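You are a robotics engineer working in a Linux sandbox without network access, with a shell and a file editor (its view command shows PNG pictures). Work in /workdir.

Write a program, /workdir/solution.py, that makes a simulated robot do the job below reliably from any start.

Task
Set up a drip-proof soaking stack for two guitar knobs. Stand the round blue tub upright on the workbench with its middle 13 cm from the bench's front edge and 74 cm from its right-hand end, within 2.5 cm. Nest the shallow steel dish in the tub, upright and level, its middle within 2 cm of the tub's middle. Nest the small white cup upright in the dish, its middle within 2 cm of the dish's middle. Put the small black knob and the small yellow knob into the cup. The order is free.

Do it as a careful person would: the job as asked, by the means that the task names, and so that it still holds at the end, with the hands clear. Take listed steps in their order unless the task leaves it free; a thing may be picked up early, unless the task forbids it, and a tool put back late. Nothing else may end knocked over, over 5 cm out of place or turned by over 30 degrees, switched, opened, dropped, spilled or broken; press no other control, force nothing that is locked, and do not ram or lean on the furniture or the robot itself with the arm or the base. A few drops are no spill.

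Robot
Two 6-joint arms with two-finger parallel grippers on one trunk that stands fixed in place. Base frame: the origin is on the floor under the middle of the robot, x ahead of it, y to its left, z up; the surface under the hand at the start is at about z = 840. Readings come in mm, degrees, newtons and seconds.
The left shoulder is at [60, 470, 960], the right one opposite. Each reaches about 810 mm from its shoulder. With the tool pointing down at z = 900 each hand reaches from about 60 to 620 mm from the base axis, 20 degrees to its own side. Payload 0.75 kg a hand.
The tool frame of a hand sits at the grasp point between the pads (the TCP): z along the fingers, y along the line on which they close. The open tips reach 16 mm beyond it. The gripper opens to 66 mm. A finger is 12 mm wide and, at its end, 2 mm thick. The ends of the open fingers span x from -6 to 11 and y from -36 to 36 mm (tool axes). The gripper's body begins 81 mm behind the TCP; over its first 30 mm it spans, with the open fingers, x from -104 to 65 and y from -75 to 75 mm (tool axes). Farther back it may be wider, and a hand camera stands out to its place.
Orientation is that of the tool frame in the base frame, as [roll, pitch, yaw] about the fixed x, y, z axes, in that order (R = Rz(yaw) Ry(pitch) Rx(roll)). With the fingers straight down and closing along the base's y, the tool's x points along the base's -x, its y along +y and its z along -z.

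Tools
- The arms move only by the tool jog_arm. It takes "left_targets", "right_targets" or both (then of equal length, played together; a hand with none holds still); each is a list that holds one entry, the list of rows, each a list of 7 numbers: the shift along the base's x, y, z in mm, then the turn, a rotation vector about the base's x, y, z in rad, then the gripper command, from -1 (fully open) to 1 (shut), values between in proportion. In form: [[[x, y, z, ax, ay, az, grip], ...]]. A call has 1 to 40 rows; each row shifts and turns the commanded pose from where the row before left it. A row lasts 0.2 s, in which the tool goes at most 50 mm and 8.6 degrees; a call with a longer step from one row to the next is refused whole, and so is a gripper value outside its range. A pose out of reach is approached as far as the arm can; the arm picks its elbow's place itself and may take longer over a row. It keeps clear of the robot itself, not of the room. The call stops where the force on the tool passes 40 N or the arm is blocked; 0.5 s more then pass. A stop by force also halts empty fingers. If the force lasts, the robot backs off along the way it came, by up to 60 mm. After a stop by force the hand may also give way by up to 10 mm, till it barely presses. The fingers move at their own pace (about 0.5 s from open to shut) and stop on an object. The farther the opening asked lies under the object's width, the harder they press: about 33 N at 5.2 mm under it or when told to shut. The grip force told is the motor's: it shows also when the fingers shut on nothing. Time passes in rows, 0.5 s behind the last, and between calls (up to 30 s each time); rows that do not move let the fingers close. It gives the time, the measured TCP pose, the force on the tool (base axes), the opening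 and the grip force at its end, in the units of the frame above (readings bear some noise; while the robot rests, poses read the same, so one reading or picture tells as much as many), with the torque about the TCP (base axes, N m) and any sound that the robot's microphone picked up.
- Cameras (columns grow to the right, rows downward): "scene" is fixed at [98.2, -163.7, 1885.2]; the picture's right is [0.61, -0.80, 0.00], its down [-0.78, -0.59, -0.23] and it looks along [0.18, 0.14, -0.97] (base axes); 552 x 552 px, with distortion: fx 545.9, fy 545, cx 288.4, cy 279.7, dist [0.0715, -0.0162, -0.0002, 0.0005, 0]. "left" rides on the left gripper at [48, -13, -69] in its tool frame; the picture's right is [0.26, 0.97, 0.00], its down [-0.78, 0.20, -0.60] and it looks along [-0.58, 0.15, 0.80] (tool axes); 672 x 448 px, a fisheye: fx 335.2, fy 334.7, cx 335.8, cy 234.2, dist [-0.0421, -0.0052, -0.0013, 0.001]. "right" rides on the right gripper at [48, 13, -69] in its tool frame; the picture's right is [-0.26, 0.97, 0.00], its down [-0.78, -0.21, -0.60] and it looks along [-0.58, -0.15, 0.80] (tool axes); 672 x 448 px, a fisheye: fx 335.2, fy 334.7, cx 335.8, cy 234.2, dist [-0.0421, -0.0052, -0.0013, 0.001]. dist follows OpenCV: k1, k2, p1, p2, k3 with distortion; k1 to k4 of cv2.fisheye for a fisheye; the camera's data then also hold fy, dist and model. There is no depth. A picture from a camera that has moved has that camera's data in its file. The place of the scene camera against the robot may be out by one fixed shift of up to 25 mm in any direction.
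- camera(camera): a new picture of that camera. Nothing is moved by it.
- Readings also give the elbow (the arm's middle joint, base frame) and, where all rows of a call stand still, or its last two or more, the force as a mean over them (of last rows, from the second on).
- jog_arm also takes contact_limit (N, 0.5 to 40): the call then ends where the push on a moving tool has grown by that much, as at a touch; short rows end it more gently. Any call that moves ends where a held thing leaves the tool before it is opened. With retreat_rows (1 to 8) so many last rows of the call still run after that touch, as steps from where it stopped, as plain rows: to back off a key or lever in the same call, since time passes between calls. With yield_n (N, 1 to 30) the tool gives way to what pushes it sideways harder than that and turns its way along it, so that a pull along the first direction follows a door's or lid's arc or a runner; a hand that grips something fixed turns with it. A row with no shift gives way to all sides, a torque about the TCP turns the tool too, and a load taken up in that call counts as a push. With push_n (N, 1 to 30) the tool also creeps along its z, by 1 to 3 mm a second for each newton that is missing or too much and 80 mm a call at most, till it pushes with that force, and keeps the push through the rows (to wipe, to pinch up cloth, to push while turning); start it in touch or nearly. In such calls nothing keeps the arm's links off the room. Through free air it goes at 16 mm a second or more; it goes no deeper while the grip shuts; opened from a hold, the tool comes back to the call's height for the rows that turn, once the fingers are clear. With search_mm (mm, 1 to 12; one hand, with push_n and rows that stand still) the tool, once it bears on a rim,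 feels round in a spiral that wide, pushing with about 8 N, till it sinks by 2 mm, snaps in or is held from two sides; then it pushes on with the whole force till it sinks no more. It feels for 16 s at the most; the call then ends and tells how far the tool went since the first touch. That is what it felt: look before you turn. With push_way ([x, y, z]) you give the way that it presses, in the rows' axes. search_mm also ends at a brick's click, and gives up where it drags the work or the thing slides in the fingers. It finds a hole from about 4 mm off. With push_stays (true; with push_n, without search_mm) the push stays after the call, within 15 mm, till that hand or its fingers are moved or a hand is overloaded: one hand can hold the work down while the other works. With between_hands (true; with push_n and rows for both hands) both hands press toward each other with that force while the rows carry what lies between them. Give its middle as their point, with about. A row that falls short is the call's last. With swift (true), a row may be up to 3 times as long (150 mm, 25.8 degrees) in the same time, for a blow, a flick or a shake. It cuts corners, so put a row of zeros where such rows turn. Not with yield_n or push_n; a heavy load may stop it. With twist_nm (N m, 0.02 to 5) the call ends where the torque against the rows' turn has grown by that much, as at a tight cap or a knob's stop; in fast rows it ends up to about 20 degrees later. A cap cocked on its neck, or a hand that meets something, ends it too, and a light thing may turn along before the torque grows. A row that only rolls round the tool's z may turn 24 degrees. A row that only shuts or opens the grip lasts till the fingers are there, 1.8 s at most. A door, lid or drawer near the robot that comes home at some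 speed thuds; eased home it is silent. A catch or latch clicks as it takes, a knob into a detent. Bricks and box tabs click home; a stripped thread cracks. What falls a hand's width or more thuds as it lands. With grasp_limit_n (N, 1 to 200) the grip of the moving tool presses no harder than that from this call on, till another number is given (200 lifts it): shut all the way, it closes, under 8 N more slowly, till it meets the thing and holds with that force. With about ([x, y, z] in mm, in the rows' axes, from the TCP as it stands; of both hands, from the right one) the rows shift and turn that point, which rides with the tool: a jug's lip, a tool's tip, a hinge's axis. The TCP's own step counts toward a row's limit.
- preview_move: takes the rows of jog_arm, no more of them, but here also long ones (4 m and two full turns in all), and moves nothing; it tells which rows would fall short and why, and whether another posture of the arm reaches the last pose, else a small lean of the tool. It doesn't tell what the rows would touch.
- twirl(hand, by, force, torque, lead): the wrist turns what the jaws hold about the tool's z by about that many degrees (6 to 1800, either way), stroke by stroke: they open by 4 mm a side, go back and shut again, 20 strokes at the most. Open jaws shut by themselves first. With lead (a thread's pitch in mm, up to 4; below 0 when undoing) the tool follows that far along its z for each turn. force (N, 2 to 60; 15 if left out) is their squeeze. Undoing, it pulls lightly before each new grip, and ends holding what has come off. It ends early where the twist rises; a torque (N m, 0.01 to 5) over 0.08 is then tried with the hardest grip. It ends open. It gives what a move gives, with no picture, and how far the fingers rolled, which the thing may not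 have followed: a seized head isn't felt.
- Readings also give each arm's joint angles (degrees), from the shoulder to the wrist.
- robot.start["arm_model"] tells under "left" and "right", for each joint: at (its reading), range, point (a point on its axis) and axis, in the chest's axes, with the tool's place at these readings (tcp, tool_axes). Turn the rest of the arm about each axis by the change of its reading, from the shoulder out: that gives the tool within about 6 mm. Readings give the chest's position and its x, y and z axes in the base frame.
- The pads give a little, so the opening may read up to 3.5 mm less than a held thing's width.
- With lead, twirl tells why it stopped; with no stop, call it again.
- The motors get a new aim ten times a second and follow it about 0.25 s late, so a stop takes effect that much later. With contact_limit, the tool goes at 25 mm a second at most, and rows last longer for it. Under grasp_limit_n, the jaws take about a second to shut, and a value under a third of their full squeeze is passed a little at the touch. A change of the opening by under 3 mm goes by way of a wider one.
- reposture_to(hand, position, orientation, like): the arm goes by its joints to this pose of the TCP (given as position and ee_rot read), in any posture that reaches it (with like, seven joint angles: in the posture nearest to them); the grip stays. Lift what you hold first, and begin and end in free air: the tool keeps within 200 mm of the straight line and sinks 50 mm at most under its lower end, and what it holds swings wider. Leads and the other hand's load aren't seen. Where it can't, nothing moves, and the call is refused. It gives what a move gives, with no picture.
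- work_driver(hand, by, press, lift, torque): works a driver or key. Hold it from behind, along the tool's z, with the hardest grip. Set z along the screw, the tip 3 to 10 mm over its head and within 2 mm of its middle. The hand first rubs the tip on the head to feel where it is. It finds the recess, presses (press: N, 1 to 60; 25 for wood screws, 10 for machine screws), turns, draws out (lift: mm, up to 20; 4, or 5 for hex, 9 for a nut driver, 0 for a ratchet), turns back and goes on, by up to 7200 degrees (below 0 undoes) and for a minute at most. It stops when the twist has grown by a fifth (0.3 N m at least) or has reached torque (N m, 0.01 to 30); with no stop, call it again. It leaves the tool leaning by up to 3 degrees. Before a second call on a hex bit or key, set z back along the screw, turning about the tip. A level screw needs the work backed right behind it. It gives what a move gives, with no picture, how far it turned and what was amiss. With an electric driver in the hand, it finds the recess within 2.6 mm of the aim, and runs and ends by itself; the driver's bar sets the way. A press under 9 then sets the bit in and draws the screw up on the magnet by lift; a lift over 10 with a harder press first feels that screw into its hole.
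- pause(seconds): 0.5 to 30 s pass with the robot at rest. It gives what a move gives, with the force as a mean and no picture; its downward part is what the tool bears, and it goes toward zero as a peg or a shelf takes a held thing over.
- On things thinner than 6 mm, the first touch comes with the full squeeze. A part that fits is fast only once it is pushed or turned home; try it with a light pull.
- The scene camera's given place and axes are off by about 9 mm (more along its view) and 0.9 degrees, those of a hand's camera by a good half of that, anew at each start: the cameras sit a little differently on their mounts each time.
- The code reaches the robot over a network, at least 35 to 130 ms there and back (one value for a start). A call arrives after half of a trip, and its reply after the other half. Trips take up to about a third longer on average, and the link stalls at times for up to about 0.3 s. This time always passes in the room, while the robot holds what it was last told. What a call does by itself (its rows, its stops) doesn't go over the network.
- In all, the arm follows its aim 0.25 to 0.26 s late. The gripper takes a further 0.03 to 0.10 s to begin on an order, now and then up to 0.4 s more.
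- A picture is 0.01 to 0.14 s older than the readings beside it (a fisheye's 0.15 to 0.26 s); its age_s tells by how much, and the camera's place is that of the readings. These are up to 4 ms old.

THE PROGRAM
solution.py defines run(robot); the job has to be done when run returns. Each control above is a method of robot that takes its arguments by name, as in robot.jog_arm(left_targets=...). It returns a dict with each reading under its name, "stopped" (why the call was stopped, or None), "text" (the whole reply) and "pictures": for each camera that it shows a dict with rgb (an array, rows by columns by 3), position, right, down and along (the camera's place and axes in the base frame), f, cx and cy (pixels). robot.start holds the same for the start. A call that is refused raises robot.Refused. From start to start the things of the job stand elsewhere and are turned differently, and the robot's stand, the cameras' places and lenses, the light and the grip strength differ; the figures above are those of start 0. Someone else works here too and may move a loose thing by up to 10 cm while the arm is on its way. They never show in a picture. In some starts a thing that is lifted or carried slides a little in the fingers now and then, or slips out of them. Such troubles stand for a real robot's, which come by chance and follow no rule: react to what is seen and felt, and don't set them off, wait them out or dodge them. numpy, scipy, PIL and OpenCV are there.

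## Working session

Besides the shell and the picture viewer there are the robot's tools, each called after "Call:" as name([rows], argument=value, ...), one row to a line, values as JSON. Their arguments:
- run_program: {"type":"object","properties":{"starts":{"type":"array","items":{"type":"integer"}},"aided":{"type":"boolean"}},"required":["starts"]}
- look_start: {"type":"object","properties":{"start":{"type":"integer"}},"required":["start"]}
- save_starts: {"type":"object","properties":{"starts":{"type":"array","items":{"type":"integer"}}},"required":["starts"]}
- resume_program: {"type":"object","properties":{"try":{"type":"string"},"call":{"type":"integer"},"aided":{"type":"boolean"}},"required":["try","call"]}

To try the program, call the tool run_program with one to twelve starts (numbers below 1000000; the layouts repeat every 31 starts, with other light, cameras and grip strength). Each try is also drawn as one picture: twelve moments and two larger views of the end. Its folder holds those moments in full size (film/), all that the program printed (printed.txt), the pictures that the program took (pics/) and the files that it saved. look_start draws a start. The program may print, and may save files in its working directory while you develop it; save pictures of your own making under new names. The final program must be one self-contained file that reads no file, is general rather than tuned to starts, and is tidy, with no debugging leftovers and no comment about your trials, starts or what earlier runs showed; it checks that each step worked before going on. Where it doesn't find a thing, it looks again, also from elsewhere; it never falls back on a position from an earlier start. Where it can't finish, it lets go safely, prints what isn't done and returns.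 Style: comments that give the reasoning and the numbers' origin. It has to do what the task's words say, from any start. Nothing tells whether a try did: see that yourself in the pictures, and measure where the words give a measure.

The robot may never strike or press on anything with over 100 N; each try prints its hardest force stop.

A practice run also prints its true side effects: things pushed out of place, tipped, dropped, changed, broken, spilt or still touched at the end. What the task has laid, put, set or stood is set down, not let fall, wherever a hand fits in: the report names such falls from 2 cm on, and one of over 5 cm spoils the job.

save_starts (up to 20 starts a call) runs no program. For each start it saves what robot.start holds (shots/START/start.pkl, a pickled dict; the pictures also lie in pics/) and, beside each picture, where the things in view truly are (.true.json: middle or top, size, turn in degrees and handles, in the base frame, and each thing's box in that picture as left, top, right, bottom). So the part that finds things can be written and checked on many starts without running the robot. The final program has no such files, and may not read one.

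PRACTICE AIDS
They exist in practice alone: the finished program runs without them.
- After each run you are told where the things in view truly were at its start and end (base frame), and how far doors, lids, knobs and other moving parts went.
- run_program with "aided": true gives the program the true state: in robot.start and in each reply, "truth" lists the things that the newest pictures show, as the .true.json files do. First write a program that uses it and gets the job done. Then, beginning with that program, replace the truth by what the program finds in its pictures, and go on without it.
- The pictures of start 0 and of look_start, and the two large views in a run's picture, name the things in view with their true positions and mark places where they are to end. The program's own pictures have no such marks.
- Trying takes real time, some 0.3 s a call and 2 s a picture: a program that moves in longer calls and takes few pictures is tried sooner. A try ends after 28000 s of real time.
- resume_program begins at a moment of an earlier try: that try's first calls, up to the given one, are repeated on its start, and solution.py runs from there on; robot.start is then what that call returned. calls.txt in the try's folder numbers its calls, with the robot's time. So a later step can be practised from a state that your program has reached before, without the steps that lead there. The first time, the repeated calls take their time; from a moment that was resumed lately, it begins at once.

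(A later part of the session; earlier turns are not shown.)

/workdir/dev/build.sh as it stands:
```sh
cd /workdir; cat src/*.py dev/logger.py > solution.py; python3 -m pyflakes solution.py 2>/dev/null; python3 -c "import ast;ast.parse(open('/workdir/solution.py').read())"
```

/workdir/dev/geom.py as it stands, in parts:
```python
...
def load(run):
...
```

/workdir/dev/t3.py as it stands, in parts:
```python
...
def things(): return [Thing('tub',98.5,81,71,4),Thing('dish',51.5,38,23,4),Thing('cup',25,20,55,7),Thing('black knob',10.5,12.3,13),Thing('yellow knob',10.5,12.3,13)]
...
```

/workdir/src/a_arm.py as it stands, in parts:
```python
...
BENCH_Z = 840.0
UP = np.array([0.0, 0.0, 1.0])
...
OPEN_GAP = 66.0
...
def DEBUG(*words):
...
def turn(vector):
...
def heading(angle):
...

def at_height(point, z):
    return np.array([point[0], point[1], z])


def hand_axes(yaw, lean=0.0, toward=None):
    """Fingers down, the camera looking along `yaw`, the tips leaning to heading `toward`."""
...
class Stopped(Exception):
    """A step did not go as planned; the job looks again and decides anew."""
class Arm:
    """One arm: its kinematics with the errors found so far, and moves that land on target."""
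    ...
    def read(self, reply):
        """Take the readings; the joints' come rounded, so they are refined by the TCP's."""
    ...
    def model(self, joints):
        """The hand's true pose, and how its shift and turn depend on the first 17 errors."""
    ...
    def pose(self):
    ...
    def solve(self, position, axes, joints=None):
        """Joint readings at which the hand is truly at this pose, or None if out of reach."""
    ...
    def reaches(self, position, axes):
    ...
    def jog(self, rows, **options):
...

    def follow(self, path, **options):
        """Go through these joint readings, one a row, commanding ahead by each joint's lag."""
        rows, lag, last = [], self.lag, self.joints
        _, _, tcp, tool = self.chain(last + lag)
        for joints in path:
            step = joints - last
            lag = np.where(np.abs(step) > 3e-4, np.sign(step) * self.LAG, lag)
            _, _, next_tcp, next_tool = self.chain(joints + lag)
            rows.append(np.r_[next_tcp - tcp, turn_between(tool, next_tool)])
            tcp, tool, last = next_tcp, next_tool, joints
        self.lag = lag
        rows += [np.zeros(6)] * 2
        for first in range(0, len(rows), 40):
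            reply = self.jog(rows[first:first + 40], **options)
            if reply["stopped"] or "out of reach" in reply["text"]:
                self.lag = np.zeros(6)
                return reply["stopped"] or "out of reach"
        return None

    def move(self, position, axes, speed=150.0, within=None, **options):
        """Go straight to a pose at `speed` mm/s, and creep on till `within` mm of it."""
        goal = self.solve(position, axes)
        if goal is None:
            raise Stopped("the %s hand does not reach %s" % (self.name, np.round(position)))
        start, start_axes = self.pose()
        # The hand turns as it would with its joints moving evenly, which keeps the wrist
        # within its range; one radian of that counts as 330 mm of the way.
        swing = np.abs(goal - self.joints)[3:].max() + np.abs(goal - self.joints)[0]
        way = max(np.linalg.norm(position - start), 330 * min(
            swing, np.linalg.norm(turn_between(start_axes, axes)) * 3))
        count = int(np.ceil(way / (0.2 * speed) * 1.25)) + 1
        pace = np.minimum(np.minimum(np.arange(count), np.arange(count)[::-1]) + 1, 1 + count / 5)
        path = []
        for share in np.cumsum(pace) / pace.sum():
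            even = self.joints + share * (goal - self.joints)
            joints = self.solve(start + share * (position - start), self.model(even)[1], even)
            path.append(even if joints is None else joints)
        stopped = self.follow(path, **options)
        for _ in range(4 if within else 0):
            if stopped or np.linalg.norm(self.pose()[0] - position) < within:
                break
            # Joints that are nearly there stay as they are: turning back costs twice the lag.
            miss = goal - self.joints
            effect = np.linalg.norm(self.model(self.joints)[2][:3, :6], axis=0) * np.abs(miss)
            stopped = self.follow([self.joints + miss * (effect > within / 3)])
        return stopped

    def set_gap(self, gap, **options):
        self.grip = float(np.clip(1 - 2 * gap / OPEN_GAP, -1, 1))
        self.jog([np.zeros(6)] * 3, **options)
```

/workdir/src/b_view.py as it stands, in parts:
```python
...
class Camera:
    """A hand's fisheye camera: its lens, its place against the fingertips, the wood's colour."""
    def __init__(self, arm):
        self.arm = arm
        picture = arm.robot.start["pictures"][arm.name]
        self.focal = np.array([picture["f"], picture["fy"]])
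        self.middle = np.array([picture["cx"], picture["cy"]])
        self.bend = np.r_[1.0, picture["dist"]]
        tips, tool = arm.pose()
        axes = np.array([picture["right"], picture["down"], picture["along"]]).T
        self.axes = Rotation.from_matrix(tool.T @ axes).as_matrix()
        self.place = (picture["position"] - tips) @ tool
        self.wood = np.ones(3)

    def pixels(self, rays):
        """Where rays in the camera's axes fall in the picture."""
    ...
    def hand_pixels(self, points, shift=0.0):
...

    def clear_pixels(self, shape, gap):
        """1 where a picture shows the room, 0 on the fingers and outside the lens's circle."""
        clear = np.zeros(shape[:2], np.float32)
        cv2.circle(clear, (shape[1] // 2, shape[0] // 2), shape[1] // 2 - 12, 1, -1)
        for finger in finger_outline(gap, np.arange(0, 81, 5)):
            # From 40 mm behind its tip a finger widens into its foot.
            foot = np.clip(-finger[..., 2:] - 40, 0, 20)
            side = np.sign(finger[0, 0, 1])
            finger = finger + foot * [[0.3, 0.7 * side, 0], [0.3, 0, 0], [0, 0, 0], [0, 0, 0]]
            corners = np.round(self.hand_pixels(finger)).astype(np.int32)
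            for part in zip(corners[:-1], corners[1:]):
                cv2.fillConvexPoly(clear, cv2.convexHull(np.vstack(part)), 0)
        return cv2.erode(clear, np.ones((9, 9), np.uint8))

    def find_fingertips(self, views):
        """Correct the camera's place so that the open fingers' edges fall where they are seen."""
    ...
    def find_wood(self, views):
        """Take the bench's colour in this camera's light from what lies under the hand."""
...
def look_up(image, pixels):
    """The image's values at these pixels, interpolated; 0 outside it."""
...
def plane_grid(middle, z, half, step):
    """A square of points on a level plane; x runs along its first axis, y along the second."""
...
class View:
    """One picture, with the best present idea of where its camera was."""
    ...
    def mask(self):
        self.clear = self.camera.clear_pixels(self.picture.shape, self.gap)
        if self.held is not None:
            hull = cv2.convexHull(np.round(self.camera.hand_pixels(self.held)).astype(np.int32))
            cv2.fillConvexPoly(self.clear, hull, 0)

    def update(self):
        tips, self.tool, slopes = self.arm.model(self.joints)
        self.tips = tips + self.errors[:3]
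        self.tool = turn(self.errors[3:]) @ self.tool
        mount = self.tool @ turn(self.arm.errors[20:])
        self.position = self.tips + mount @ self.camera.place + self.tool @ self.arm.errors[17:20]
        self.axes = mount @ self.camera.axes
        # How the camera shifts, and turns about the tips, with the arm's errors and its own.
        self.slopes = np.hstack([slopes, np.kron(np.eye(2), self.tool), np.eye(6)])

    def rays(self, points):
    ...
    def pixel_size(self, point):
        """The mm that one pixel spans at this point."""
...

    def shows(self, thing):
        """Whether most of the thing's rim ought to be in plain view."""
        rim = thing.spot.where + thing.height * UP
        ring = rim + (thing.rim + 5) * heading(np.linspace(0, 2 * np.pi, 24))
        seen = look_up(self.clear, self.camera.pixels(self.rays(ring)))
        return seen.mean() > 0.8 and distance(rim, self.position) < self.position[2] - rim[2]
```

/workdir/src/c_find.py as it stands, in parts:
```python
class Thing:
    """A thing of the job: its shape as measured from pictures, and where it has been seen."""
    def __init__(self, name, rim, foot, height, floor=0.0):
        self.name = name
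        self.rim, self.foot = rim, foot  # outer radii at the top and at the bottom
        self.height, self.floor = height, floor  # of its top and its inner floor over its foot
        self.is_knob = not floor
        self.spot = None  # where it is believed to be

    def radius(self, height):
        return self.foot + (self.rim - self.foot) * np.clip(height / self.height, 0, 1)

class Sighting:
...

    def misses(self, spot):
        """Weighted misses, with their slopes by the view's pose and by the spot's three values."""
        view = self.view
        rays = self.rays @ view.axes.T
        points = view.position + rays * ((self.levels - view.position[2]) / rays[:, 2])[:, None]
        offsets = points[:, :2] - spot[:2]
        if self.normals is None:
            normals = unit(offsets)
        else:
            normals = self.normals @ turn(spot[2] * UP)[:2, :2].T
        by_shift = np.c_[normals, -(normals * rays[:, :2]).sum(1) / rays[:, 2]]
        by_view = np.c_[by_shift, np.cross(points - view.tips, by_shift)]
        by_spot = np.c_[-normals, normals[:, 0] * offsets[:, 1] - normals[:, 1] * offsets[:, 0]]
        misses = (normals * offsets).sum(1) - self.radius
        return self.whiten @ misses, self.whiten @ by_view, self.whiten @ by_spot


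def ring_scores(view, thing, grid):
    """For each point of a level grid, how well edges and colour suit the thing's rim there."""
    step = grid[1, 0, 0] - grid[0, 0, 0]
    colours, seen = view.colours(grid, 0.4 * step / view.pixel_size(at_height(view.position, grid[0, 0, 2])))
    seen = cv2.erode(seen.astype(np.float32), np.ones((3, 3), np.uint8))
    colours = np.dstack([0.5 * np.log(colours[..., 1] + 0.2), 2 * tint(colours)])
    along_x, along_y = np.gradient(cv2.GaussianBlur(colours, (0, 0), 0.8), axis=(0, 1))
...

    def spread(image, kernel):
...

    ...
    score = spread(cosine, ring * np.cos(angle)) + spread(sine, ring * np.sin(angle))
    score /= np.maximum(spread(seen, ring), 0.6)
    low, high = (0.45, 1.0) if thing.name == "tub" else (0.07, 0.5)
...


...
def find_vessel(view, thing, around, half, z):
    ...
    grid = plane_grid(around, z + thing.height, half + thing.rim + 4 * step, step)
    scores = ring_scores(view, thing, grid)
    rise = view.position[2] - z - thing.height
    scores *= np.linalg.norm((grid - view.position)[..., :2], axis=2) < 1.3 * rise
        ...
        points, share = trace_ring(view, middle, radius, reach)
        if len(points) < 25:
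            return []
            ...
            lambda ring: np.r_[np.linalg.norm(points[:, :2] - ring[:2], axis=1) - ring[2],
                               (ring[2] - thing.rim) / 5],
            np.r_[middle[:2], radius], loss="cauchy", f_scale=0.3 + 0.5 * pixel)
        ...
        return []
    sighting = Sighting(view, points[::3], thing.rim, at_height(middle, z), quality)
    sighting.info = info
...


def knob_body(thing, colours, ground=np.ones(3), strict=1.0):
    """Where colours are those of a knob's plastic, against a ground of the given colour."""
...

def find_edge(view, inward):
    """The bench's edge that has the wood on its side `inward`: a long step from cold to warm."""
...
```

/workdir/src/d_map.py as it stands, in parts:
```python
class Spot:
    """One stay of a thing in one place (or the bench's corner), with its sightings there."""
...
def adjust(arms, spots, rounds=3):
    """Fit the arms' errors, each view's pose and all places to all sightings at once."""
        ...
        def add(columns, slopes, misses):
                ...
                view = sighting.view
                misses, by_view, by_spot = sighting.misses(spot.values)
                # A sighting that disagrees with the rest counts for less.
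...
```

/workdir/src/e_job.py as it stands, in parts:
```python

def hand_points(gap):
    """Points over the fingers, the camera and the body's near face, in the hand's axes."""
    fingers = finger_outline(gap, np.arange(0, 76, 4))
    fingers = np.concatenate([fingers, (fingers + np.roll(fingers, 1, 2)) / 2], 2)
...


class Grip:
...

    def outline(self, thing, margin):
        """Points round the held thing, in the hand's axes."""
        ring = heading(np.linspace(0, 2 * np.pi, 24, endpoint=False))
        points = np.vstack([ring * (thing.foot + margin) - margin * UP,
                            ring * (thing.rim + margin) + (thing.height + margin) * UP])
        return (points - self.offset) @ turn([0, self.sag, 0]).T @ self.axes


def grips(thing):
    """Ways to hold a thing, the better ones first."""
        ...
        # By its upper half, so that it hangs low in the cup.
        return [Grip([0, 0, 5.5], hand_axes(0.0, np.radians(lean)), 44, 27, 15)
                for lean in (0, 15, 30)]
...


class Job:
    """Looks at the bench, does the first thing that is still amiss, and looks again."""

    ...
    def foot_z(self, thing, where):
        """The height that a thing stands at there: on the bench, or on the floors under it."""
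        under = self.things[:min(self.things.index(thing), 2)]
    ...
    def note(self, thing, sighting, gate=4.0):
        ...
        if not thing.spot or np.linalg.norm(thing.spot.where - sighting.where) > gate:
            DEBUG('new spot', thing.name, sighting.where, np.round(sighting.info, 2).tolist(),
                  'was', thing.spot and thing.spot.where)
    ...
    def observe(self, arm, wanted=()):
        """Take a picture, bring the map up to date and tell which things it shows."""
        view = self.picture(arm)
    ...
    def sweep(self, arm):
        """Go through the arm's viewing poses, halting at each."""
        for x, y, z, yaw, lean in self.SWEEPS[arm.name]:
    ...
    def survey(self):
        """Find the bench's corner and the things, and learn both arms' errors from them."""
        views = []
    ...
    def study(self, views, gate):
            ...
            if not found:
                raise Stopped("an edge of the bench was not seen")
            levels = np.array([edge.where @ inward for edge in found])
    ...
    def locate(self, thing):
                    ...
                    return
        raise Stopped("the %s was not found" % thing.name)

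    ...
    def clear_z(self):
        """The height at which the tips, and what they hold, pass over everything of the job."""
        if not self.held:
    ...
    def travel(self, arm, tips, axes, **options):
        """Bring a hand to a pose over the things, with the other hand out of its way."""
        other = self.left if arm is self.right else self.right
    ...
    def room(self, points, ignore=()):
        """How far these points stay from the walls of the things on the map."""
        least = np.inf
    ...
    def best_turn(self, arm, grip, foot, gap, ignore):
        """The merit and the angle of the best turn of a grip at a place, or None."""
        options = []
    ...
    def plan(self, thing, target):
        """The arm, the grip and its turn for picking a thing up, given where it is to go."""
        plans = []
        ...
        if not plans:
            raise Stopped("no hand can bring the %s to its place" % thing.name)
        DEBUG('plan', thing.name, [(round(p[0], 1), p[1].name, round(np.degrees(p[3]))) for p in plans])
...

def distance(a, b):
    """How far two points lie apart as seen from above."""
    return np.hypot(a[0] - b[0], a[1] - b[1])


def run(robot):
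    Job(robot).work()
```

View /workdir/dev/m1.png

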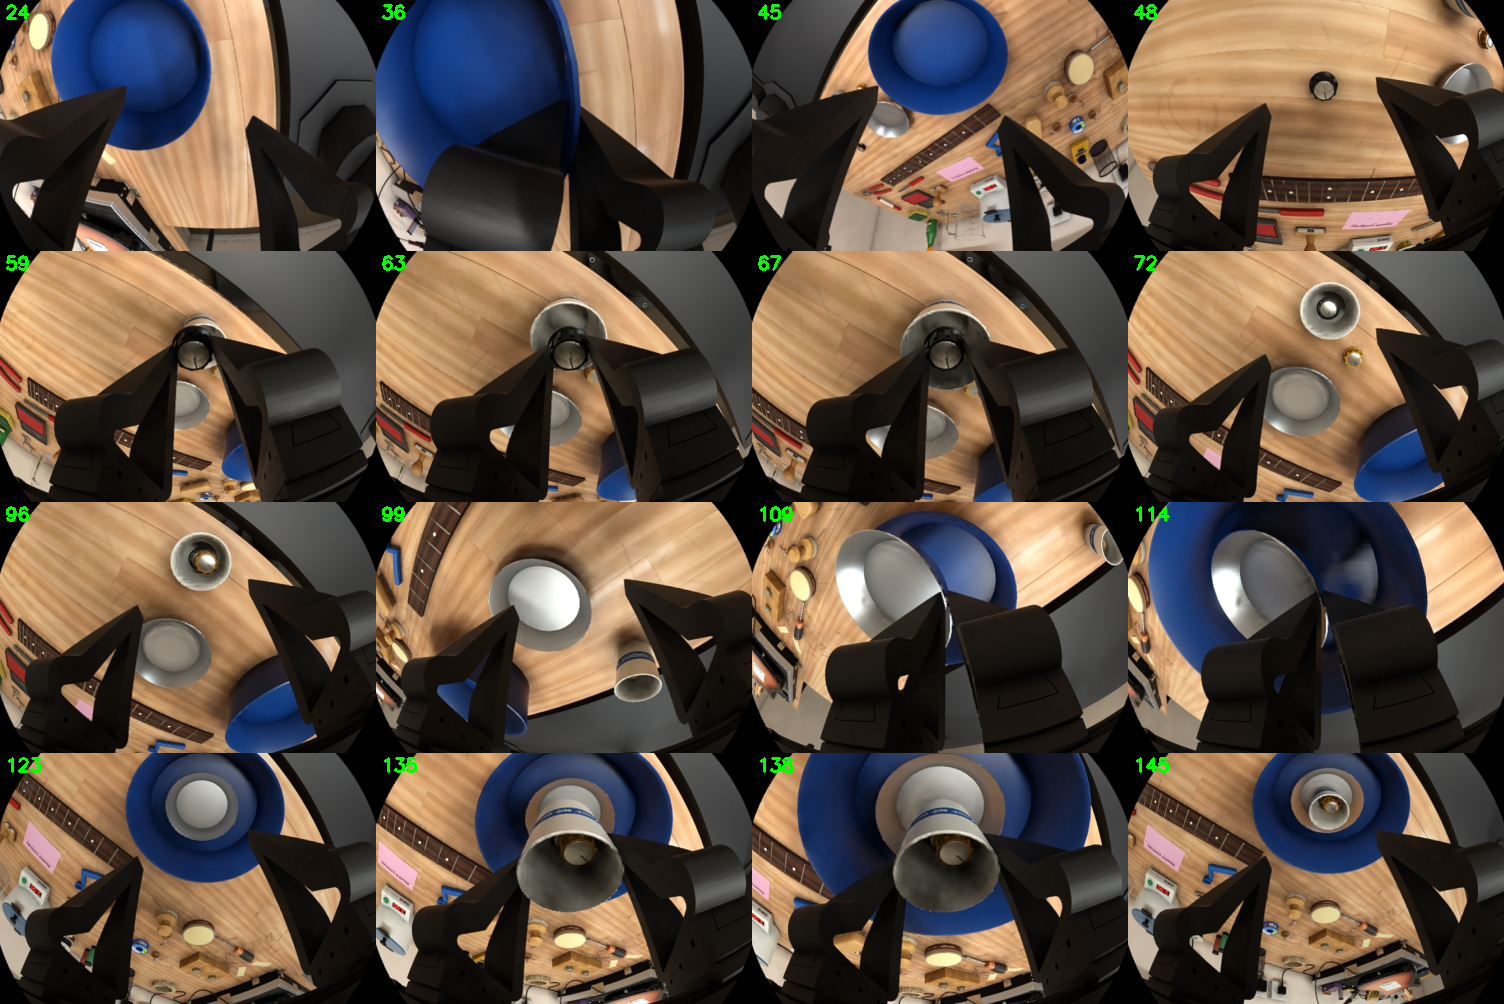

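```bash
cd /workdir; export OMP_NUM_THREADS=1 OPENBLAS_NUM_THREADS=1; python3 - <<'EOF'
s=open('src/a_arm.py').read()
a=s.index("        stopped = self.follow(path, **options)\n"); b=s.index("    def set_gap")
s=s[:a]+'''        self.follow(path)
        left = np.linalg.norm(self.pose()[0] - position)
        for _ in range(3):
            # Friction leaves 6 mm or so; far more means contact, where creeping would only press.
            if not within < left < 10:
                break
            # Joints that are nearly there stay as they are: turning back costs twice the lag.
            miss = goal - self.joints
            effect = np.linalg.norm(self.model(self.joints)[2][:3, :6], axis=0) * np.abs(miss)
            self.follow([self.joints + miss * (effect > within / 3)])
            left = np.linalg.norm(self.pose()[0] - position)
        return left

'''+s[b:]
s=s.replace('''def move(self, position, axes, speed=150.0, within=None, **options):
        """Go straight to a pose at `speed` mm/s, and creep on till `within` mm of it."""''','''def move(self, position, axes, speed, within=np.inf):
        """Go straight to a pose at `speed` mm/s, creep to `within` mm of it, tell what is left."""''')
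s=s.replace("def follow(self, path, **options):","def follow(self, path):").replace('''            reply = self.jog(rows[first:first + 40], **options)
            if reply["stopped"] or "out of reach" in reply["text"]:
                self.lag = np.zeros(6)
                return reply["stopped"] or "out of reach"
        return None
''','''            reply = self.jog(rows[first:first + 40])
            if reply["stopped"] or "out of reach" in reply["text"]:
                self.lag = np.zeros(6)
                raise Stopped("the %s hand was stopped: %s"
                              % (self.name, reply["stopped"] or "out of reach"))
''')
s=s.replace('''def at_height(point, z):''','''def distance(a, b):
    """How far points lie apart as seen from above."""
    return np.linalg.norm(np.asarray(a)[..., :2] - np.asarray(b)[..., :2], axis=-1)


def circle(middle, radius, count=24):
    return middle + radius * heading(np.linspace(0, 2 * np.pi, count, endpoint=False))


def at_height(point, z):''')
open('src/a_arm.py','w').write(s)

s=open('src/b_view.py').read()
s=s.replace('''    def clear_pixels(self, shape, gap):
        """1 where a picture shows the room, 0 on the fingers and outside the lens's circle."""
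        clear = np.zeros(shape[:2], np.float32)
        cv2.circle(clear, (shape[1] // 2, shape[0] // 2), shape[1] // 2 - 12, 1, -1)
''','''    def clear_pixels(self, gap, held=None):
        """1 where a picture shows the room; 0 outside the lens's circle, on the fingers, and
        on what they hold, given as points in the hand's axes."""
        rows, columns = self.shape
        clear = np.zeros(self.shape, np.float32)
        cv2.circle(clear, (columns // 2, rows // 2), columns // 2 - 12, 1, -1)
        if held is not None:
            cv2.fillConvexPoly(clear, cv2.convexHull(self.hand_pixels(held).astype(np.int32)), 0)
''').replace('''        self.focal = np''','''        self.shape = picture["rgb"].shape[:2]
        self.focal = np''')
a=s.index("        self.clear = self.camera.clear_pixels"); b=s.index("    def update(self)")
s=s[:a]+"        self.clear = self.camera.clear_pixels(self.gap, self.held)\n\n"+s[b:]
a=s.index("    def shows(self, thing)")
s=s[:a]+'''    def cast(self, points, z):
        """Where the lines of sight to these points cross the level z."""
        sights = points - self.position
        return self.position + sights * ((z - self.position[2]) / sights[..., 2:])

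    def shows(self, thing):
        """Whether most of the thing's rim ought to be in plain view."""
        top = thing.spot.where + thing.height * UP
        seen = look_up(self.clear, self.camera.pixels(self.rays(circle(top, thing.rim + 5))))
        return seen.mean() > 0.8 and distance(top, self.position) < self.position[2] - top[2]
'''
open('src/b_view.py','w').write(s)

s=open('src/c_find.py').read()
s=s.replace("def ring_scores(view, thing, grid):","def ring_scores(view, thing, grid, least_share):").replace("np.maximum(spread(seen, ring), 0.6)","np.maximum(spread(seen, ring), least_share)")
s=s.replace("    scores = ring_scores(view, thing, grid)\n","    # Where the vessel is expected, a quarter of its rim will do; elsewhere it takes more.\n    scores = ring_scores(view, thing, grid, 0.3 if half < 50 else 0.6)\n")
s=s.replace("len(points) < 25","len(points) < 15").replace("(ring[2] - thing.rim) / 5]","(ring[2] - thing.rim) / 3]").replace("points[::3]","points[::1 + len(points) // 25]")
s=s.replace('''    def misses(self, spot):
        """Weighted misses, with their slopes by the view's pose and by the spot's three values."""''','''    def misses(self, spot):
        """The misses in mm, with their slopes by the view's pose and by the spot's values."""''').replace('''        misses = (normals * offsets).sum(1) - self.radius
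        return self.whiten @ misses, self.whiten @ by_view, self.whiten @ by_spot
''','''        return (normals * offsets).sum(1) - self.radius, by_view, by_spot
''')
s=s.replace('''        self.spot = None  # where it is believed to be
''','''        self.spot = None  # where it is believed to be
        self.lost_at = None  # where it was last, if that is not known
        self.last_hold = None  # the arm, grip and turn that set it down
''')
s=s.replace('''def find_edge(view, inward):''','''def knob_in_cup(view, knob, cup):
    """Whether a good patch of the knob's colour shows through the cup's mouth."""
    foot = cup.spot.where
    grid = plane_grid(foot, foot[2] + 17, cup.foot, 0.5)
    colours, seen = view.colours(grid)
    mouth = view.cast(grid, foot[2] + cup.height)
    seen &= (distance(mouth, foot) < cup.rim - 3) & (distance(grid, foot) < cup.foot)
    wall, wall_seen = view.colours(circle(foot + (cup.height - 12) * UP, cup.rim - 4))
    if not seen.any() or not wall_seen.any():
        return False
    # The cup's floor lies in shade, so the limits are stricter than on the bench.
    body = knob_body(knob, colours, np.median(wall[wall_seen], 0), 1.7) & seen
    DEBUG('   in cup', knob.name, body.sum() * 0.25, 'of', seen.sum() * 0.25)
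    return body.sum() * 0.5 ** 2 > 40


def find_edge(view, inward):''')
open('src/c_find.py','w').write(s)
s=open('src/d_map.py').read()
s=s.replace("misses, by_view, by_spot = sighting.misses(spot.values)","misses, by_view, by_spot = (sighting.whiten @ part\n                                            for part in sighting.misses(spot.values))")
open('src/d_map.py','w').write(s)

s=open('src/e_job.py').read()
head=s[:s.index("class Job:")].replace("44, 27, 15","44, 25.5, 15").replace('''        ring = heading(np.linspace(0, 2 * np.pi, 24, endpoint=False))
        points = np.vstack([ring * (thing.foot + margin) - margin * UP,
                            ring * (thing.rim + margin) + (thing.height + margin) * UP])
''','''        points = np.vstack([circle(-margin * UP, thing.foot + margin),
                            circle((thing.height + margin) * UP, thing.rim + margin)])
''')
open('src/e_grip.py','w').write(head.rstrip()+'\n')
EOF
rm src/e_job.py; cat > src/f_job.py <<'EOF'


class Job:
    """Looks at the bench, does the first thing that is still amiss, and looks again."""

    FROM_FRONT, FROM_RIGHT = 130.0, 740.0
    # A thing further than this from its place is set again: about half of what the task
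    # allows, which leaves room for the 2 to 5 mm that a measurement may be out.
    NEAR_ENOUGH = 11.0
    CLEAR_Z = 945.0  # empty fingertips pass 34 mm over the tub, the job's tallest thing
    # Fingertip places, yaws and leans (degrees) whose views together cover the strip of bench
    # within reach and its two edges, from enough directions to show the arm's errors.
    SWEEPS = {
        "right": [(370, -200, 1040, -40, -5), (330, -250, 1030, 90, 10), (330, -450, 1030, 90, 0),
                  (300, -330, 1050, 0, -15), (330, -660, 1060, -20, -15), (340, -600, 1040, -90, 5)],
        "left": [(340, 170, 1090, 60, 0), (300, 280, 1090, 0, -15), (310, 0, 1060, -85, 22),
                 (340, 400, 1080, -90, 0)],
    }

    def __init__(self, robot):
        self.robot = robot
        self.right, self.left = self.arms = [Arm(robot, "right"), Arm(robot, "left")]
        self.cameras = {arm: Camera(arm) for arm in self.arms}
        self.tub = Thing("tub", 98.5, 81.0, 71.0, 4.0)
        self.dish = Thing("dish", 51.5, 38.0, 23.0, 4.0)
        self.cup = Thing("cup", 25.0, 20.0, 55.0, 4.0)
        self.knobs = [Thing(colour + " knob", 11.0, 12.0, 13.0) for colour in ("black", "yellow")]
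        self.things = [self.tub, self.dish, self.cup] + self.knobs
        self.corner = None  # of the bench: its front edge and its right-hand end
        self.spots = []  # all that were ever seen, since each helps to fit the arms
        self.in_cup = set()
        self.hold = None

    # ---- Seeing

    def foot_z(self, thing, where):
        """The height that a thing stands at there: on the bench, or on the floors under it."""
        under = self.things[:min(self.things.index(thing), 2)]
        return BENCH_Z + sum(vessel.floor for vessel in under if self.within(where, vessel))

    @staticmethod
    def within(where, vessel):
        return bool(vessel.spot) and distance(vessel.spot.where, where) < vessel.foot

    def likely(self, thing, sighting):
        """Whether a sighting can be of this thing: on the bench, in reach, and not in the cup."""
        where = sighting.where
        depth = where[0] - self.corner.values[0]
        if not -15 < depth < 370 or where[1] < self.corner.values[1]:
            return False
        if thing.is_knob and self.cup.spot:
            mouth = self.cup.spot.where + self.cup.height * UP
            if distance(sighting.view.cast(where, mouth[2]), mouth) < self.cup.rim:
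                return False
        return thing is self.tub or distance(where, self.right.shoulder) < 700

    def find(self, view, thing, around=None):
        """The best sighting of a thing close round a place, or anywhere in the view, or None."""
        finder = find_knob if thing.is_knob else find_vessel
        if around is None:
            found = finder(view, thing, view.position, 1.1 * (view.position[2] - BENCH_Z), BENCH_Z)
        else:
            found = finder(view, thing, around, 20, self.foot_z(thing, around))
        best = max((sighting for sighting in found if self.likely(thing, sighting)),
                   key=lambda sighting: sighting.quality, default=None)
        if best and around is None and self.foot_z(thing, best.where) > BENCH_Z:
            return self.find(view, thing, best.where)
        return best

    def settle(self, thing, where):
        """Begin a new stay of a thing: its older sightings no longer say where it is."""
        thing.spot = Spot(where)
        self.spots.append(thing.spot)

    def lose(self, thing, where):
        thing.spot, thing.lost_at, thing.last_hold = None, at_height(where, BENCH_Z), None

    def picture(self, arm):
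        held = self.hold.outline(5) if self.hold and self.hold.arm is arm else None
        return View(self.cameras[arm], self.robot.camera(camera=arm.name)["pictures"][arm.name], held)

    def observe(self, arm, wanted=()):
        """Take a picture, bring the map up to date and tell which things it shows."""
        view = self.picture(arm)
        shown = []
        for thing in self.things:
            if self.hold and thing is self.hold.thing or thing in self.in_cup and thing not in wanted:
                continue
            sighting = thing.spot and self.find(view, thing, thing.spot.where)
            if not sighting and (thing in wanted or not thing.spot or view.shows(thing)):
                sighting = self.find(view, thing)
            if sighting:
                DEBUG('  see', thing.name, sighting.where, np.round(sighting.info, 2).tolist())
                gate = 3 + 4 * view.pixel_size(sighting.where)
                if not thing.spot or abs(thing.spot.z - sighting.where[2]) > 1 or (
                        np.abs(sighting.misses(thing.spot.values)[0]).max() > gate):
                    DEBUG('  new spot', thing.name, 'was', thing.spot and thing.spot.where)
                    self.settle(thing, sighting.where)
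                thing.spot.sightings.append(sighting)
                self.in_cup.discard(thing)
                shown.append(thing)
            elif thing in wanted and thing.is_knob and self.cup in shown and (
                    knob_in_cup(view, thing, self.cup)):
                thing.spot = None
                self.in_cup.add(thing)
                shown.append(thing)
        adjust(self.arms, self.spots, 2)
        return shown

    def sweep(self, arm):
        """Go through the arm's viewing poses, halting at each."""
        for x, y, z, yaw, lean in self.SWEEPS[arm.name]:
            self.travel(arm, np.array([x, y, z], float), hand_axes(*np.radians([yaw, lean])))
            yield

    def survey(self):
        """Find the bench's corner and the things, and learn both arms' errors from them."""
        views = []
        for arm in self.arms:
            camera = self.cameras[arm]
            own = [View(camera, self.robot.start["pictures"][arm.name])]
            own += [self.picture(arm) for _ in self.sweep(arm)]
            camera.find_fingertips(own)
            for view in own:
                view.mask()
                view.update()
            camera.find_wood(own)
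            views += own
        # Before the fit, the same thing may seem 40 mm apart in two views; after it, 8 mm.
        for gate in (40.0, 8.0):
            self.study(views, gate)
        DEBUG('survey', self.goal(), [(t.name[:3], t.spot and (t.spot.where[:2], ''.join(s.view.arm.name[0] for s in t.spot.sightings))) for t in self.things])

    def study(self, views, gate):
        edges = []
        for inward in np.eye(3)[:2]:
            found = [edge for edge in (find_edge(view, inward) for view in views) if edge]
            if not found:
                raise Stopped("an edge of the bench was not seen")
            levels = np.array([edge.where @ inward for edge in found])
            close = np.abs(levels[:, None] - levels) < 2 * gate
            agree = close[(close @ [edge.quality for edge in found]).argmax()]
            edges.append((np.median(levels[agree]), [found[i] for i in np.flatnonzero(agree)]))
        self.corner = Spot([edges[0][0], edges[1][0], BENCH_Z], np.radians(1.0))
        self.corner.sightings = edges[0][1] + edges[1][1]
        self.spots = [self.corner]
        for thing in self.things:
            spots = []
            for sighting in filter(None, (self.find(view, thing) for view in views)):
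                near = [spot for spot in spots if distance(spot.where, sighting.where) < gate]
                if not near:
                    near = [Spot(sighting.where)]
                    spots += near
                near[0].sightings.append(sighting)
            thing.spot = max(spots, default=None,
                             key=lambda spot: sum(sighting.quality for sighting in spot.sightings))
            self.spots += [thing.spot] if thing.spot else []
        adjust(self.arms, self.spots, 6)
        for view in views:
            view.update()

    def look(self, arm, top, radius, z, stances, wanted, near=None):
        """Observe from tip height z, where a level circle shows best, most steeply and,
        given a place where the hand is to go next, without straying from that."""
        camera = self.cameras[arm]
        clear = camera.clear_pixels(arm.gap, self.hold.outline(5)) if self.hold else (
            camera.clear_pixels(OPEN_GAP))
        places = plane_grid(top, z, 240, 15).reshape(-1, 1, 3)
        options = []
        for axes in stances:
            seen = look_up(clear, camera.hand_pixels((circle(top, radius) - places) @ axes))
            eyes = places[:, 0] + axes @ camera.place
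            merit = seen.mean(1) - 0.4 * (distance(eyes, top) / (eyes - top)[:, 2]) ** 2
            if near is not None:
                merit -= distance(places[:, 0], near) / 400
            options += [(value, tips, axes) for value, tips in zip(merit, places[:, 0])]
        for _, tips, axes in sorted(options, key=lambda option: -option[0]):
            if arm.reaches(tips, axes):
                self.travel(arm, tips, axes)
                return self.observe(arm, wanted)
        return []

    def look_down(self, arm, top, radius, wanted, turned=0.0):
        """Observe a circle from high enough to take it all in."""
        bearing = arm.bearing(top)
        if self.hold:
            stances = [self.hold.grip.pose(top, bearing + turned)[1]]
        else:
            stances = [hand_axes(bearing + turned, lean, bearing)
                       for lean in np.radians([-12, 0, 12, 24, 36])]
        z = max(top[2] + 35 + 1.2 * radius, self.clear_z())
        return self.look(arm, top, radius, z, stances, wanted)

    def look_round(self, arm, thing, where):
        """Look for a thing within 10 cm of a place, from three sides; tell if it was seen."""
        wanted = [thing] + (self.knobs if thing is self.cup and not self.hold else [])
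        return any(thing in self.look_down(arm, where + thing.height * UP, 110, wanted, turned)
                   for turned in (0.0, 1.5, -1.5))

    def locate(self, thing):
        """Look for a thing round where it was last, in the cup, and then all over the bench."""
        DEBUG('locate', thing.name, thing.lost_at)
        if thing.lost_at is not None:
            arm = self.left if thing.lost_at[1] > 60 else self.right
            if self.look_round(arm, thing, thing.lost_at):
                return
        if thing.is_knob and thing in self.look_into_cup([thing]):
            return
        for arm in self.arms[::-1] if thing is self.tub else self.arms:
            for _ in self.sweep(arm):
                if thing in self.observe(arm, [thing]):
                    return
        raise Stopped("the %s was not found" % thing.name)

    def look_into_cup(self, knobs):
        mouth = self.cup.spot.where + self.cup.height * UP
        return self.look_down(self.right, mouth, self.cup.rim + 8, [self.cup] + knobs)

    def goal(self):
        about = turn(self.corner.values[2] * UP)
        return self.corner.where + about @ [self.FROM_FRONT, self.FROM_RIGHT, 0]

    # ---- Moving

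    def clear_z(self):
        """The height at which the tips, and what they hold, pass over everything of the job."""
        if not self.hold:
            return self.CLEAR_Z
        lowest = (self.hold.outline(0) @ self.hold.grip.axes.T)[:, 2].min()
        return BENCH_Z + self.tub.height + 20 - lowest

    def go(self, arm, tips, axes, speed, within=np.inf):
        left = arm.move(tips, axes, speed, within)
        if self.hold and not self.hold.firm():
            raise Stopped("the %s slipped out of the fingers" % self.hold.thing.name)
        return left

    def rise(self, arm, z):
        """Draw the hand up to a height: straight up, or a little back where reach demands."""
        tips, axes = arm.pose()
        if tips[2] < z - 6:
            for back in (0.0, 0.3, 0.6):
                above = at_height(tips, z) - back * (z - tips[2]) * heading(arm.bearing(tips))
                if arm.reaches(above, axes):
                    break
            self.go(arm, above, axes, 100)

    def travel(self, arm, tips, axes):
        """Bring a hand to a pose over the things, with the other hand out of its way."""
        self.make_way(arm, tips)
        z = self.clear_z()
        self.rise(arm, z)
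        speed = 120 if self.hold else 180
        if tips[2] < z - 6:
            self.go(arm, at_height(tips, z), axes, speed)
            speed = 80
        self.go(arm, tips, axes, speed)

    def make_way(self, arm, tips):
        other = self.left if arm is self.right else self.right
        if distance(other.pose()[0], tips) < 380 and abs(other.pose()[0][1]) < 380:
            self.park(other)

    def park(self, arm):
        self.rise(arm, self.CLEAR_Z + 20)
        self.go(arm, arm.shoulder + [260, 0, 110], hand_axes(0.0), 180)

    def room(self, points, ignore=()):
        """How far these points stay from the walls of the things on the map."""
        least = np.inf
        for thing in self.things:
            if thing.spot and thing not in ignore:
                foot = thing.spot.where
                section = np.c_[distance(points, foot) - thing.foot, points[:, 2] - foot[2]]
                wall = np.array([thing.rim - thing.foot, thing.height])
                share = np.clip(section @ wall / (wall @ wall), 0, 1)
                least = min(least, np.linalg.norm(section - share[:, None] * wall, axis=1).min())
        return least

    def best_turn(self, arm, grip, foot, gap, ignore):
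        """The merit and the angle of the best turn of a grip at a place, or None."""
        options = []
        for turned in np.radians(np.arange(-160, 161, 20)):
            angle = arm.bearing(foot) + turned
            tips, axes = grip.pose(foot, angle)
            above = at_height(tips, max(tips[2] + 20, self.CLEAR_Z + 15))
            if arm.reaches(tips, axes) and arm.reaches(above, axes):
                room = self.room(tips + hand_points(gap) @ axes.T, ignore)
                cramped = max(170 - distance(tips - 216 * axes[:, 2], arm.shoulder), 0)
                twisted = max(abs(arm.solve(tips, axes)[5]) - 2.2, 0)
                options.append((min(room, 15) - 1.5 * abs(turned) - cramped / 10 - 10 * twisted,
                                angle))
        return max(options, default=None)

    def plan(self, thing, target):
        """The arm, the grip and its turn for picking a thing up, given where it is to go."""
        if thing.last_hold and distance(thing.spot.where, target) < 30:
            # A pinch swings a vessel round till its wall lies flat between the pads. Taken
            # again just as it was left, it stays where it is seen.
            return thing.last_hold
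        plans = []
        for arm in self.arms:
            for rank, grip in enumerate(grips(thing)):
                here = self.best_turn(arm, grip, thing.spot.where, grip.open_gap, [thing])
                there = here and self.best_turn(arm, grip, target, grip.free_gap, [thing, self.cup])
                if there:
                    plans.append((here[0] + there[0] / 2 - rank, arm, grip, here[1]))
        if not plans:
            raise Stopped("no hand can bring the %s to its place" % thing.name)
        DEBUG('plan', thing.name, [(round(float(p[0]), 1), p[1].name, round(np.degrees(p[3]))) for p in plans])
        return max(plans, key=lambda plan: plan[0])[1:]

    # ---- Handling

    def pick(self, thing, target):
        """Take hold of a thing and lift it a little, after a last look from just above it."""
        arm, grip, angle = self.plan(thing, target)
        planned = thing.spot.where
        tips, axes = grip.pose(planned, angle)
        top = planned + thing.height * UP
        z = top[2] + 35 + 0.3 * thing.rim
        if self.room(at_height(tips, z) + hand_points(OPEN_GAP + 60) @ axes.T) < 25:
            z = max(z, self.CLEAR_Z)
        if thing not in self.look(arm, top, thing.rim + 8, z, [axes], [thing], tips):
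            self.lose(thing, planned)
            raise Stopped("the %s is not where it was" % thing.name)
        if not thing.spot or distance(thing.spot.where, planned) > 8:
            raise Stopped("the %s has been moved" % thing.name)
        foot = thing.spot.where
        tips, axes = grip.pose(foot, angle)
        if grip.open_gap < OPEN_GAP:
            arm.set_gap(grip.open_gap)
        self.go(arm, tips + axes[:, 2] * (top[2] + 12 - tips[2]) / axes[2, 2], axes, 80, 2.5)
        left = self.go(arm, tips, axes, 40, 1.5)
        DEBUG('pick', thing.name, 'miss', arm.pose()[0] - tips)
        if left > 6:
            self.lose(thing, foot)
            raise Stopped("the fingers met something on the way to the %s" % thing.name)
        arm.set_gap(0, grasp_limit_n=grip.force)
        self.hold = Hold(arm, thing, grip, foot, angle)
        self.lose(thing, foot)
        DEBUG('gap', arm.gap)
        self.go(arm, tips + 20 * UP, axes, 40)

    def put(self, foot, angle=None):
        """Lower the held thing till its foot is at this place, let go and draw the hand back."""
        arm, thing, grip = self.hold.arm, self.hold.thing, self.hold.grip
        if angle is None:
            angle = self.put_angle(foot)
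        tips, axes = grip.pose(foot, angle)
        self.make_way(arm, tips)
        if thing is self.tub:
            self.go(arm, tips + 20 * UP, axes, 80, 2.5)
        else:
            self.travel(arm, at_height(tips, self.clear_z()), axes)
            self.go(arm, tips + (35 if grip.sag else 24) * UP, axes, 60, 2.0)
        left = self.go(arm, tips, axes, 30, 1.5 if thing.is_knob else 2.5)
        DEBUG('put', thing.name, 'miss', arm.pose()[0] - tips)
        if left > 15:
            raise Stopped("something lies under the %s" % thing.name)
        arm.set_gap(max(grip.free_gap, arm.gap + 4))
        self.hold = None
        if thing.is_knob:
            self.lose(thing, foot)
        else:
            self.settle(thing, foot)
            thing.last_hold = arm, grip, angle
        self.go(arm, tips - 30 * axes[:, 2], axes, 50)
        self.rise(arm, self.CLEAR_Z)
        arm.grip = -1.0

    def put_angle(self, foot):
        hold = self.hold
        if distance(foot, hold.origin) < 30:
            return hold.angle
        best = self.best_turn(hold.arm, hold.grip, foot, hold.grip.free_gap, [self.cup])
        if not best:
            raise Stopped("the %s hand does not reach the %s's place" % (hold.arm.name, hold.thing.name))
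        return best[1]

    def nest(self, thing, holder):
        """Put a thing into the middle of another, looking at that once more on arrival."""
        def foot():
            # The fingers fit 11 mm into the cup's mouth: a knob drops the rest of the way.
            lift = holder.height - 11 - KNOB_GRIP_HEIGHT if thing.is_knob else holder.floor
            return holder.spot.where + lift * UP

        self.pick(thing, foot())
        arm = self.hold.arm
        planned = holder.spot.where
        tips, axes = self.hold.grip.pose(foot(), self.put_angle(foot()))
        shown = self.look(arm, planned + holder.height * UP, holder.rim + 3, self.clear_z() + 15,
                          [axes], [holder], tips)
        if holder not in shown and not self.look_round(arm, holder, planned):
            self.lose(holder, planned)
            raise Stopped("the %s is not where it was" % holder.name)
        self.put(foot())
        self.settle(holder, holder.spot.where)
        if thing.is_knob:
            self.look_into_cup([thing])
        else:
            self.check(thing)

    def stand(self, thing, where):
        """Set a thing on the bench."""
        self.pick(thing, where)
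        self.put(where)
        self.check(thing)

    def check(self, thing, turned=0.0):
        """See that a vessel stands where it was set."""
        where = thing.spot.where
        if thing not in self.look_down(self.right, where + thing.height * UP, 105, [thing], turned):
            self.lose(thing, where)

    def free_place(self, thing):
        """The nearest place on the bench with room for a thing, clear of the tub's goal."""
        goal = self.goal()
        places = plane_grid(goal + [0, -250, 0], BENCH_Z, 200, 10).reshape(-1, 3)
        room = np.minimum(distance(places, goal) - self.tub.rim, places[:, 0] - self.corner.values[0])
        room = np.minimum(room, 2 * self.FROM_FRONT + 30 - (places[:, 0] - self.corner.values[0]))
        for other in self.things:
            if other.spot and other is not thing:
                room = np.minimum(room, distance(places, other.spot.where) - other.rim)
        merit = np.minimum(room - thing.rim, 35) - distance(places, thing.spot.where) / 20
        return places[merit.argmax()]

    def recover(self):
        """After a step that failed: set down what is held, and bring both hands clear."""
        hold = self.hold
        if hold and hold.firm():
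            self.put(hold.origin, hold.angle)
        elif hold:
            tips, axes = hold.arm.pose()
            self.lose(hold.thing, tips + axes @ hold.outline(0).mean(0))
            self.hold = None
        for arm in self.arms:
            if arm.pose()[0][2] < self.CLEAR_Z - 6:
                arm.set_gap(max(arm.gap, 16))
                self.rise(arm, self.CLEAR_Z)
            arm.grip = -1.0

    # ---- Deciding

    def amiss(self):
        """What is not yet as the task wants it, in the order in which it is put right."""
        faults = [knob for knob in self.knobs if knob not in self.in_cup]
        place = self.corner and self.goal()
        for vessel in self.things[:3]:
            if not vessel.spot or place is None or (
                    distance(vessel.spot.where, place) > self.NEAR_ENOUGH):
                faults.append(vessel)
            place = vessel.spot and vessel.spot.where
        return faults

    def step(self):
        """Do the next thing. The knobs go in first, while the cup is easy to get at."""
        for thing in self.things:
            if not thing.spot and thing not in self.in_cup:
                return self.locate(thing)
        thing = self.amiss()[0]
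        DEBUG('step', thing.name)
        if thing.is_knob:
            return self.nest(thing, self.cup)
        if thing is self.tub:
            start, goal = thing.spot.where, self.goal()
            way = start + np.linspace(0, 1, 30)[:, None] * (goal - start)
            for other in self.cup, self.dish:
                if not self.within(other.spot.where, thing) and (
                        distance(way, other.spot.where).min() < thing.rim + other.rim + 5):
                    return self.stand(other, self.free_place(other))
            return self.stand(thing, goal)
        if thing is self.dish and any(self.within(self.cup.spot.where, vessel)
                                      for vessel in (self.tub, self.dish)):
            return self.stand(self.cup, self.free_place(self.cup))
        return self.nest(thing, self.tub if thing is self.dish else self.dish)

    def work(self):
        self.survey()
        for _ in range(20):
            try:
                if not self.amiss():
                    self.check(self.cup, 1.0)
                    if not self.amiss():
                        break
                self.step()
            except Stopped as reason:
                print(reason)
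                DEBUG('STOPPED', reason)
                self.recover()
        for arm in self.arms:
            self.park(arm)
        DEBUG('end', self.goal(), [(t.name, t.spot and t.spot.where) for t in self.things])
        for thing in self.amiss():
            print("not done: the %s is not in its place" % thing.name)


def run(robot):
    Job(robot).work()
EOF
python3 - <<'EOF'
s=open('/workdir/src/e_grip.py').read()
a=s.index("    def outline(self, thing, margin):"); b=s.index("def grips(thing):")
s=s[:a].rstrip()+'''


class Hold:
    """A thing in a hand, and where it was taken from."""

    def __init__(self, arm, thing, grip, origin, angle):
        self.arm, self.thing, self.grip, self.origin, self.angle = arm, thing, grip, origin, angle

    def outline(self, margin):
        """Points round the thing, in the hand's axes."""
        thing, grip = self.thing, self.grip
        points = np.vstack([circle(-margin * UP, thing.foot + margin),
                            circle((thing.height + margin) * UP, thing.rim + margin)])
        return (points - grip.offset) @ turn([0, grip.sag, 0]).T @ grip.axes

    def firm(self):
        """Whether the fingers' gap still tells of the thing; even a wall keeps them 2 mm apart."""
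        return self.arm.gap > (30 if self.thing.name == "cup" else 8 if self.thing.is_knob else 0.9)


'''+s[b:]
s=s.replace("[0, 0, 5.5]","[0, 0, KNOB_GRIP_HEIGHT]").replace("\n\ndef hand_points","\n\nKNOB_GRIP_HEIGHT = 5.5\n\n\ndef hand_points",1)
open('/workdir/src/e_grip.py','w').write(s)
EOF
cat > dev/res.py <<'EOF'
import sys,pickle,numpy as np,glob,re
for run in sys.argv[1:]:
    log=pickle.load(open(run+'/log.pkl','rb')); T={}
    for n,k,r in log:
        ks=[t for t in r.get('truth',[]) if t['name']=='spare knob']
        for t in r.get('truth',[]): T[t['name']]=t
    d=open(run+'/debug.txt').read()
    out=run.split('/')[-1]+' calls %d '%len(log)
    if T:
        c=lambda n: np.array(T[n].get('centre',T[n].get('top'))[:2])
        out+='tub %s dish %s cup %s '%(c('plastic tub')-c('workbench front edge'),c('steel parts dish')-c('plastic tub'),c('dosing cup')-c('steel parts dish'))
    print(out,'steps',' '.join(x[:3] for x in re.findall(r'step (.*)',d)))
    for l in d.split('\n'):
        if re.search('STOPPED|stopped|locate|Error',l): print('     ',l[:170])
EOF
sh dev/build.sh
```

```text
(no output)
```

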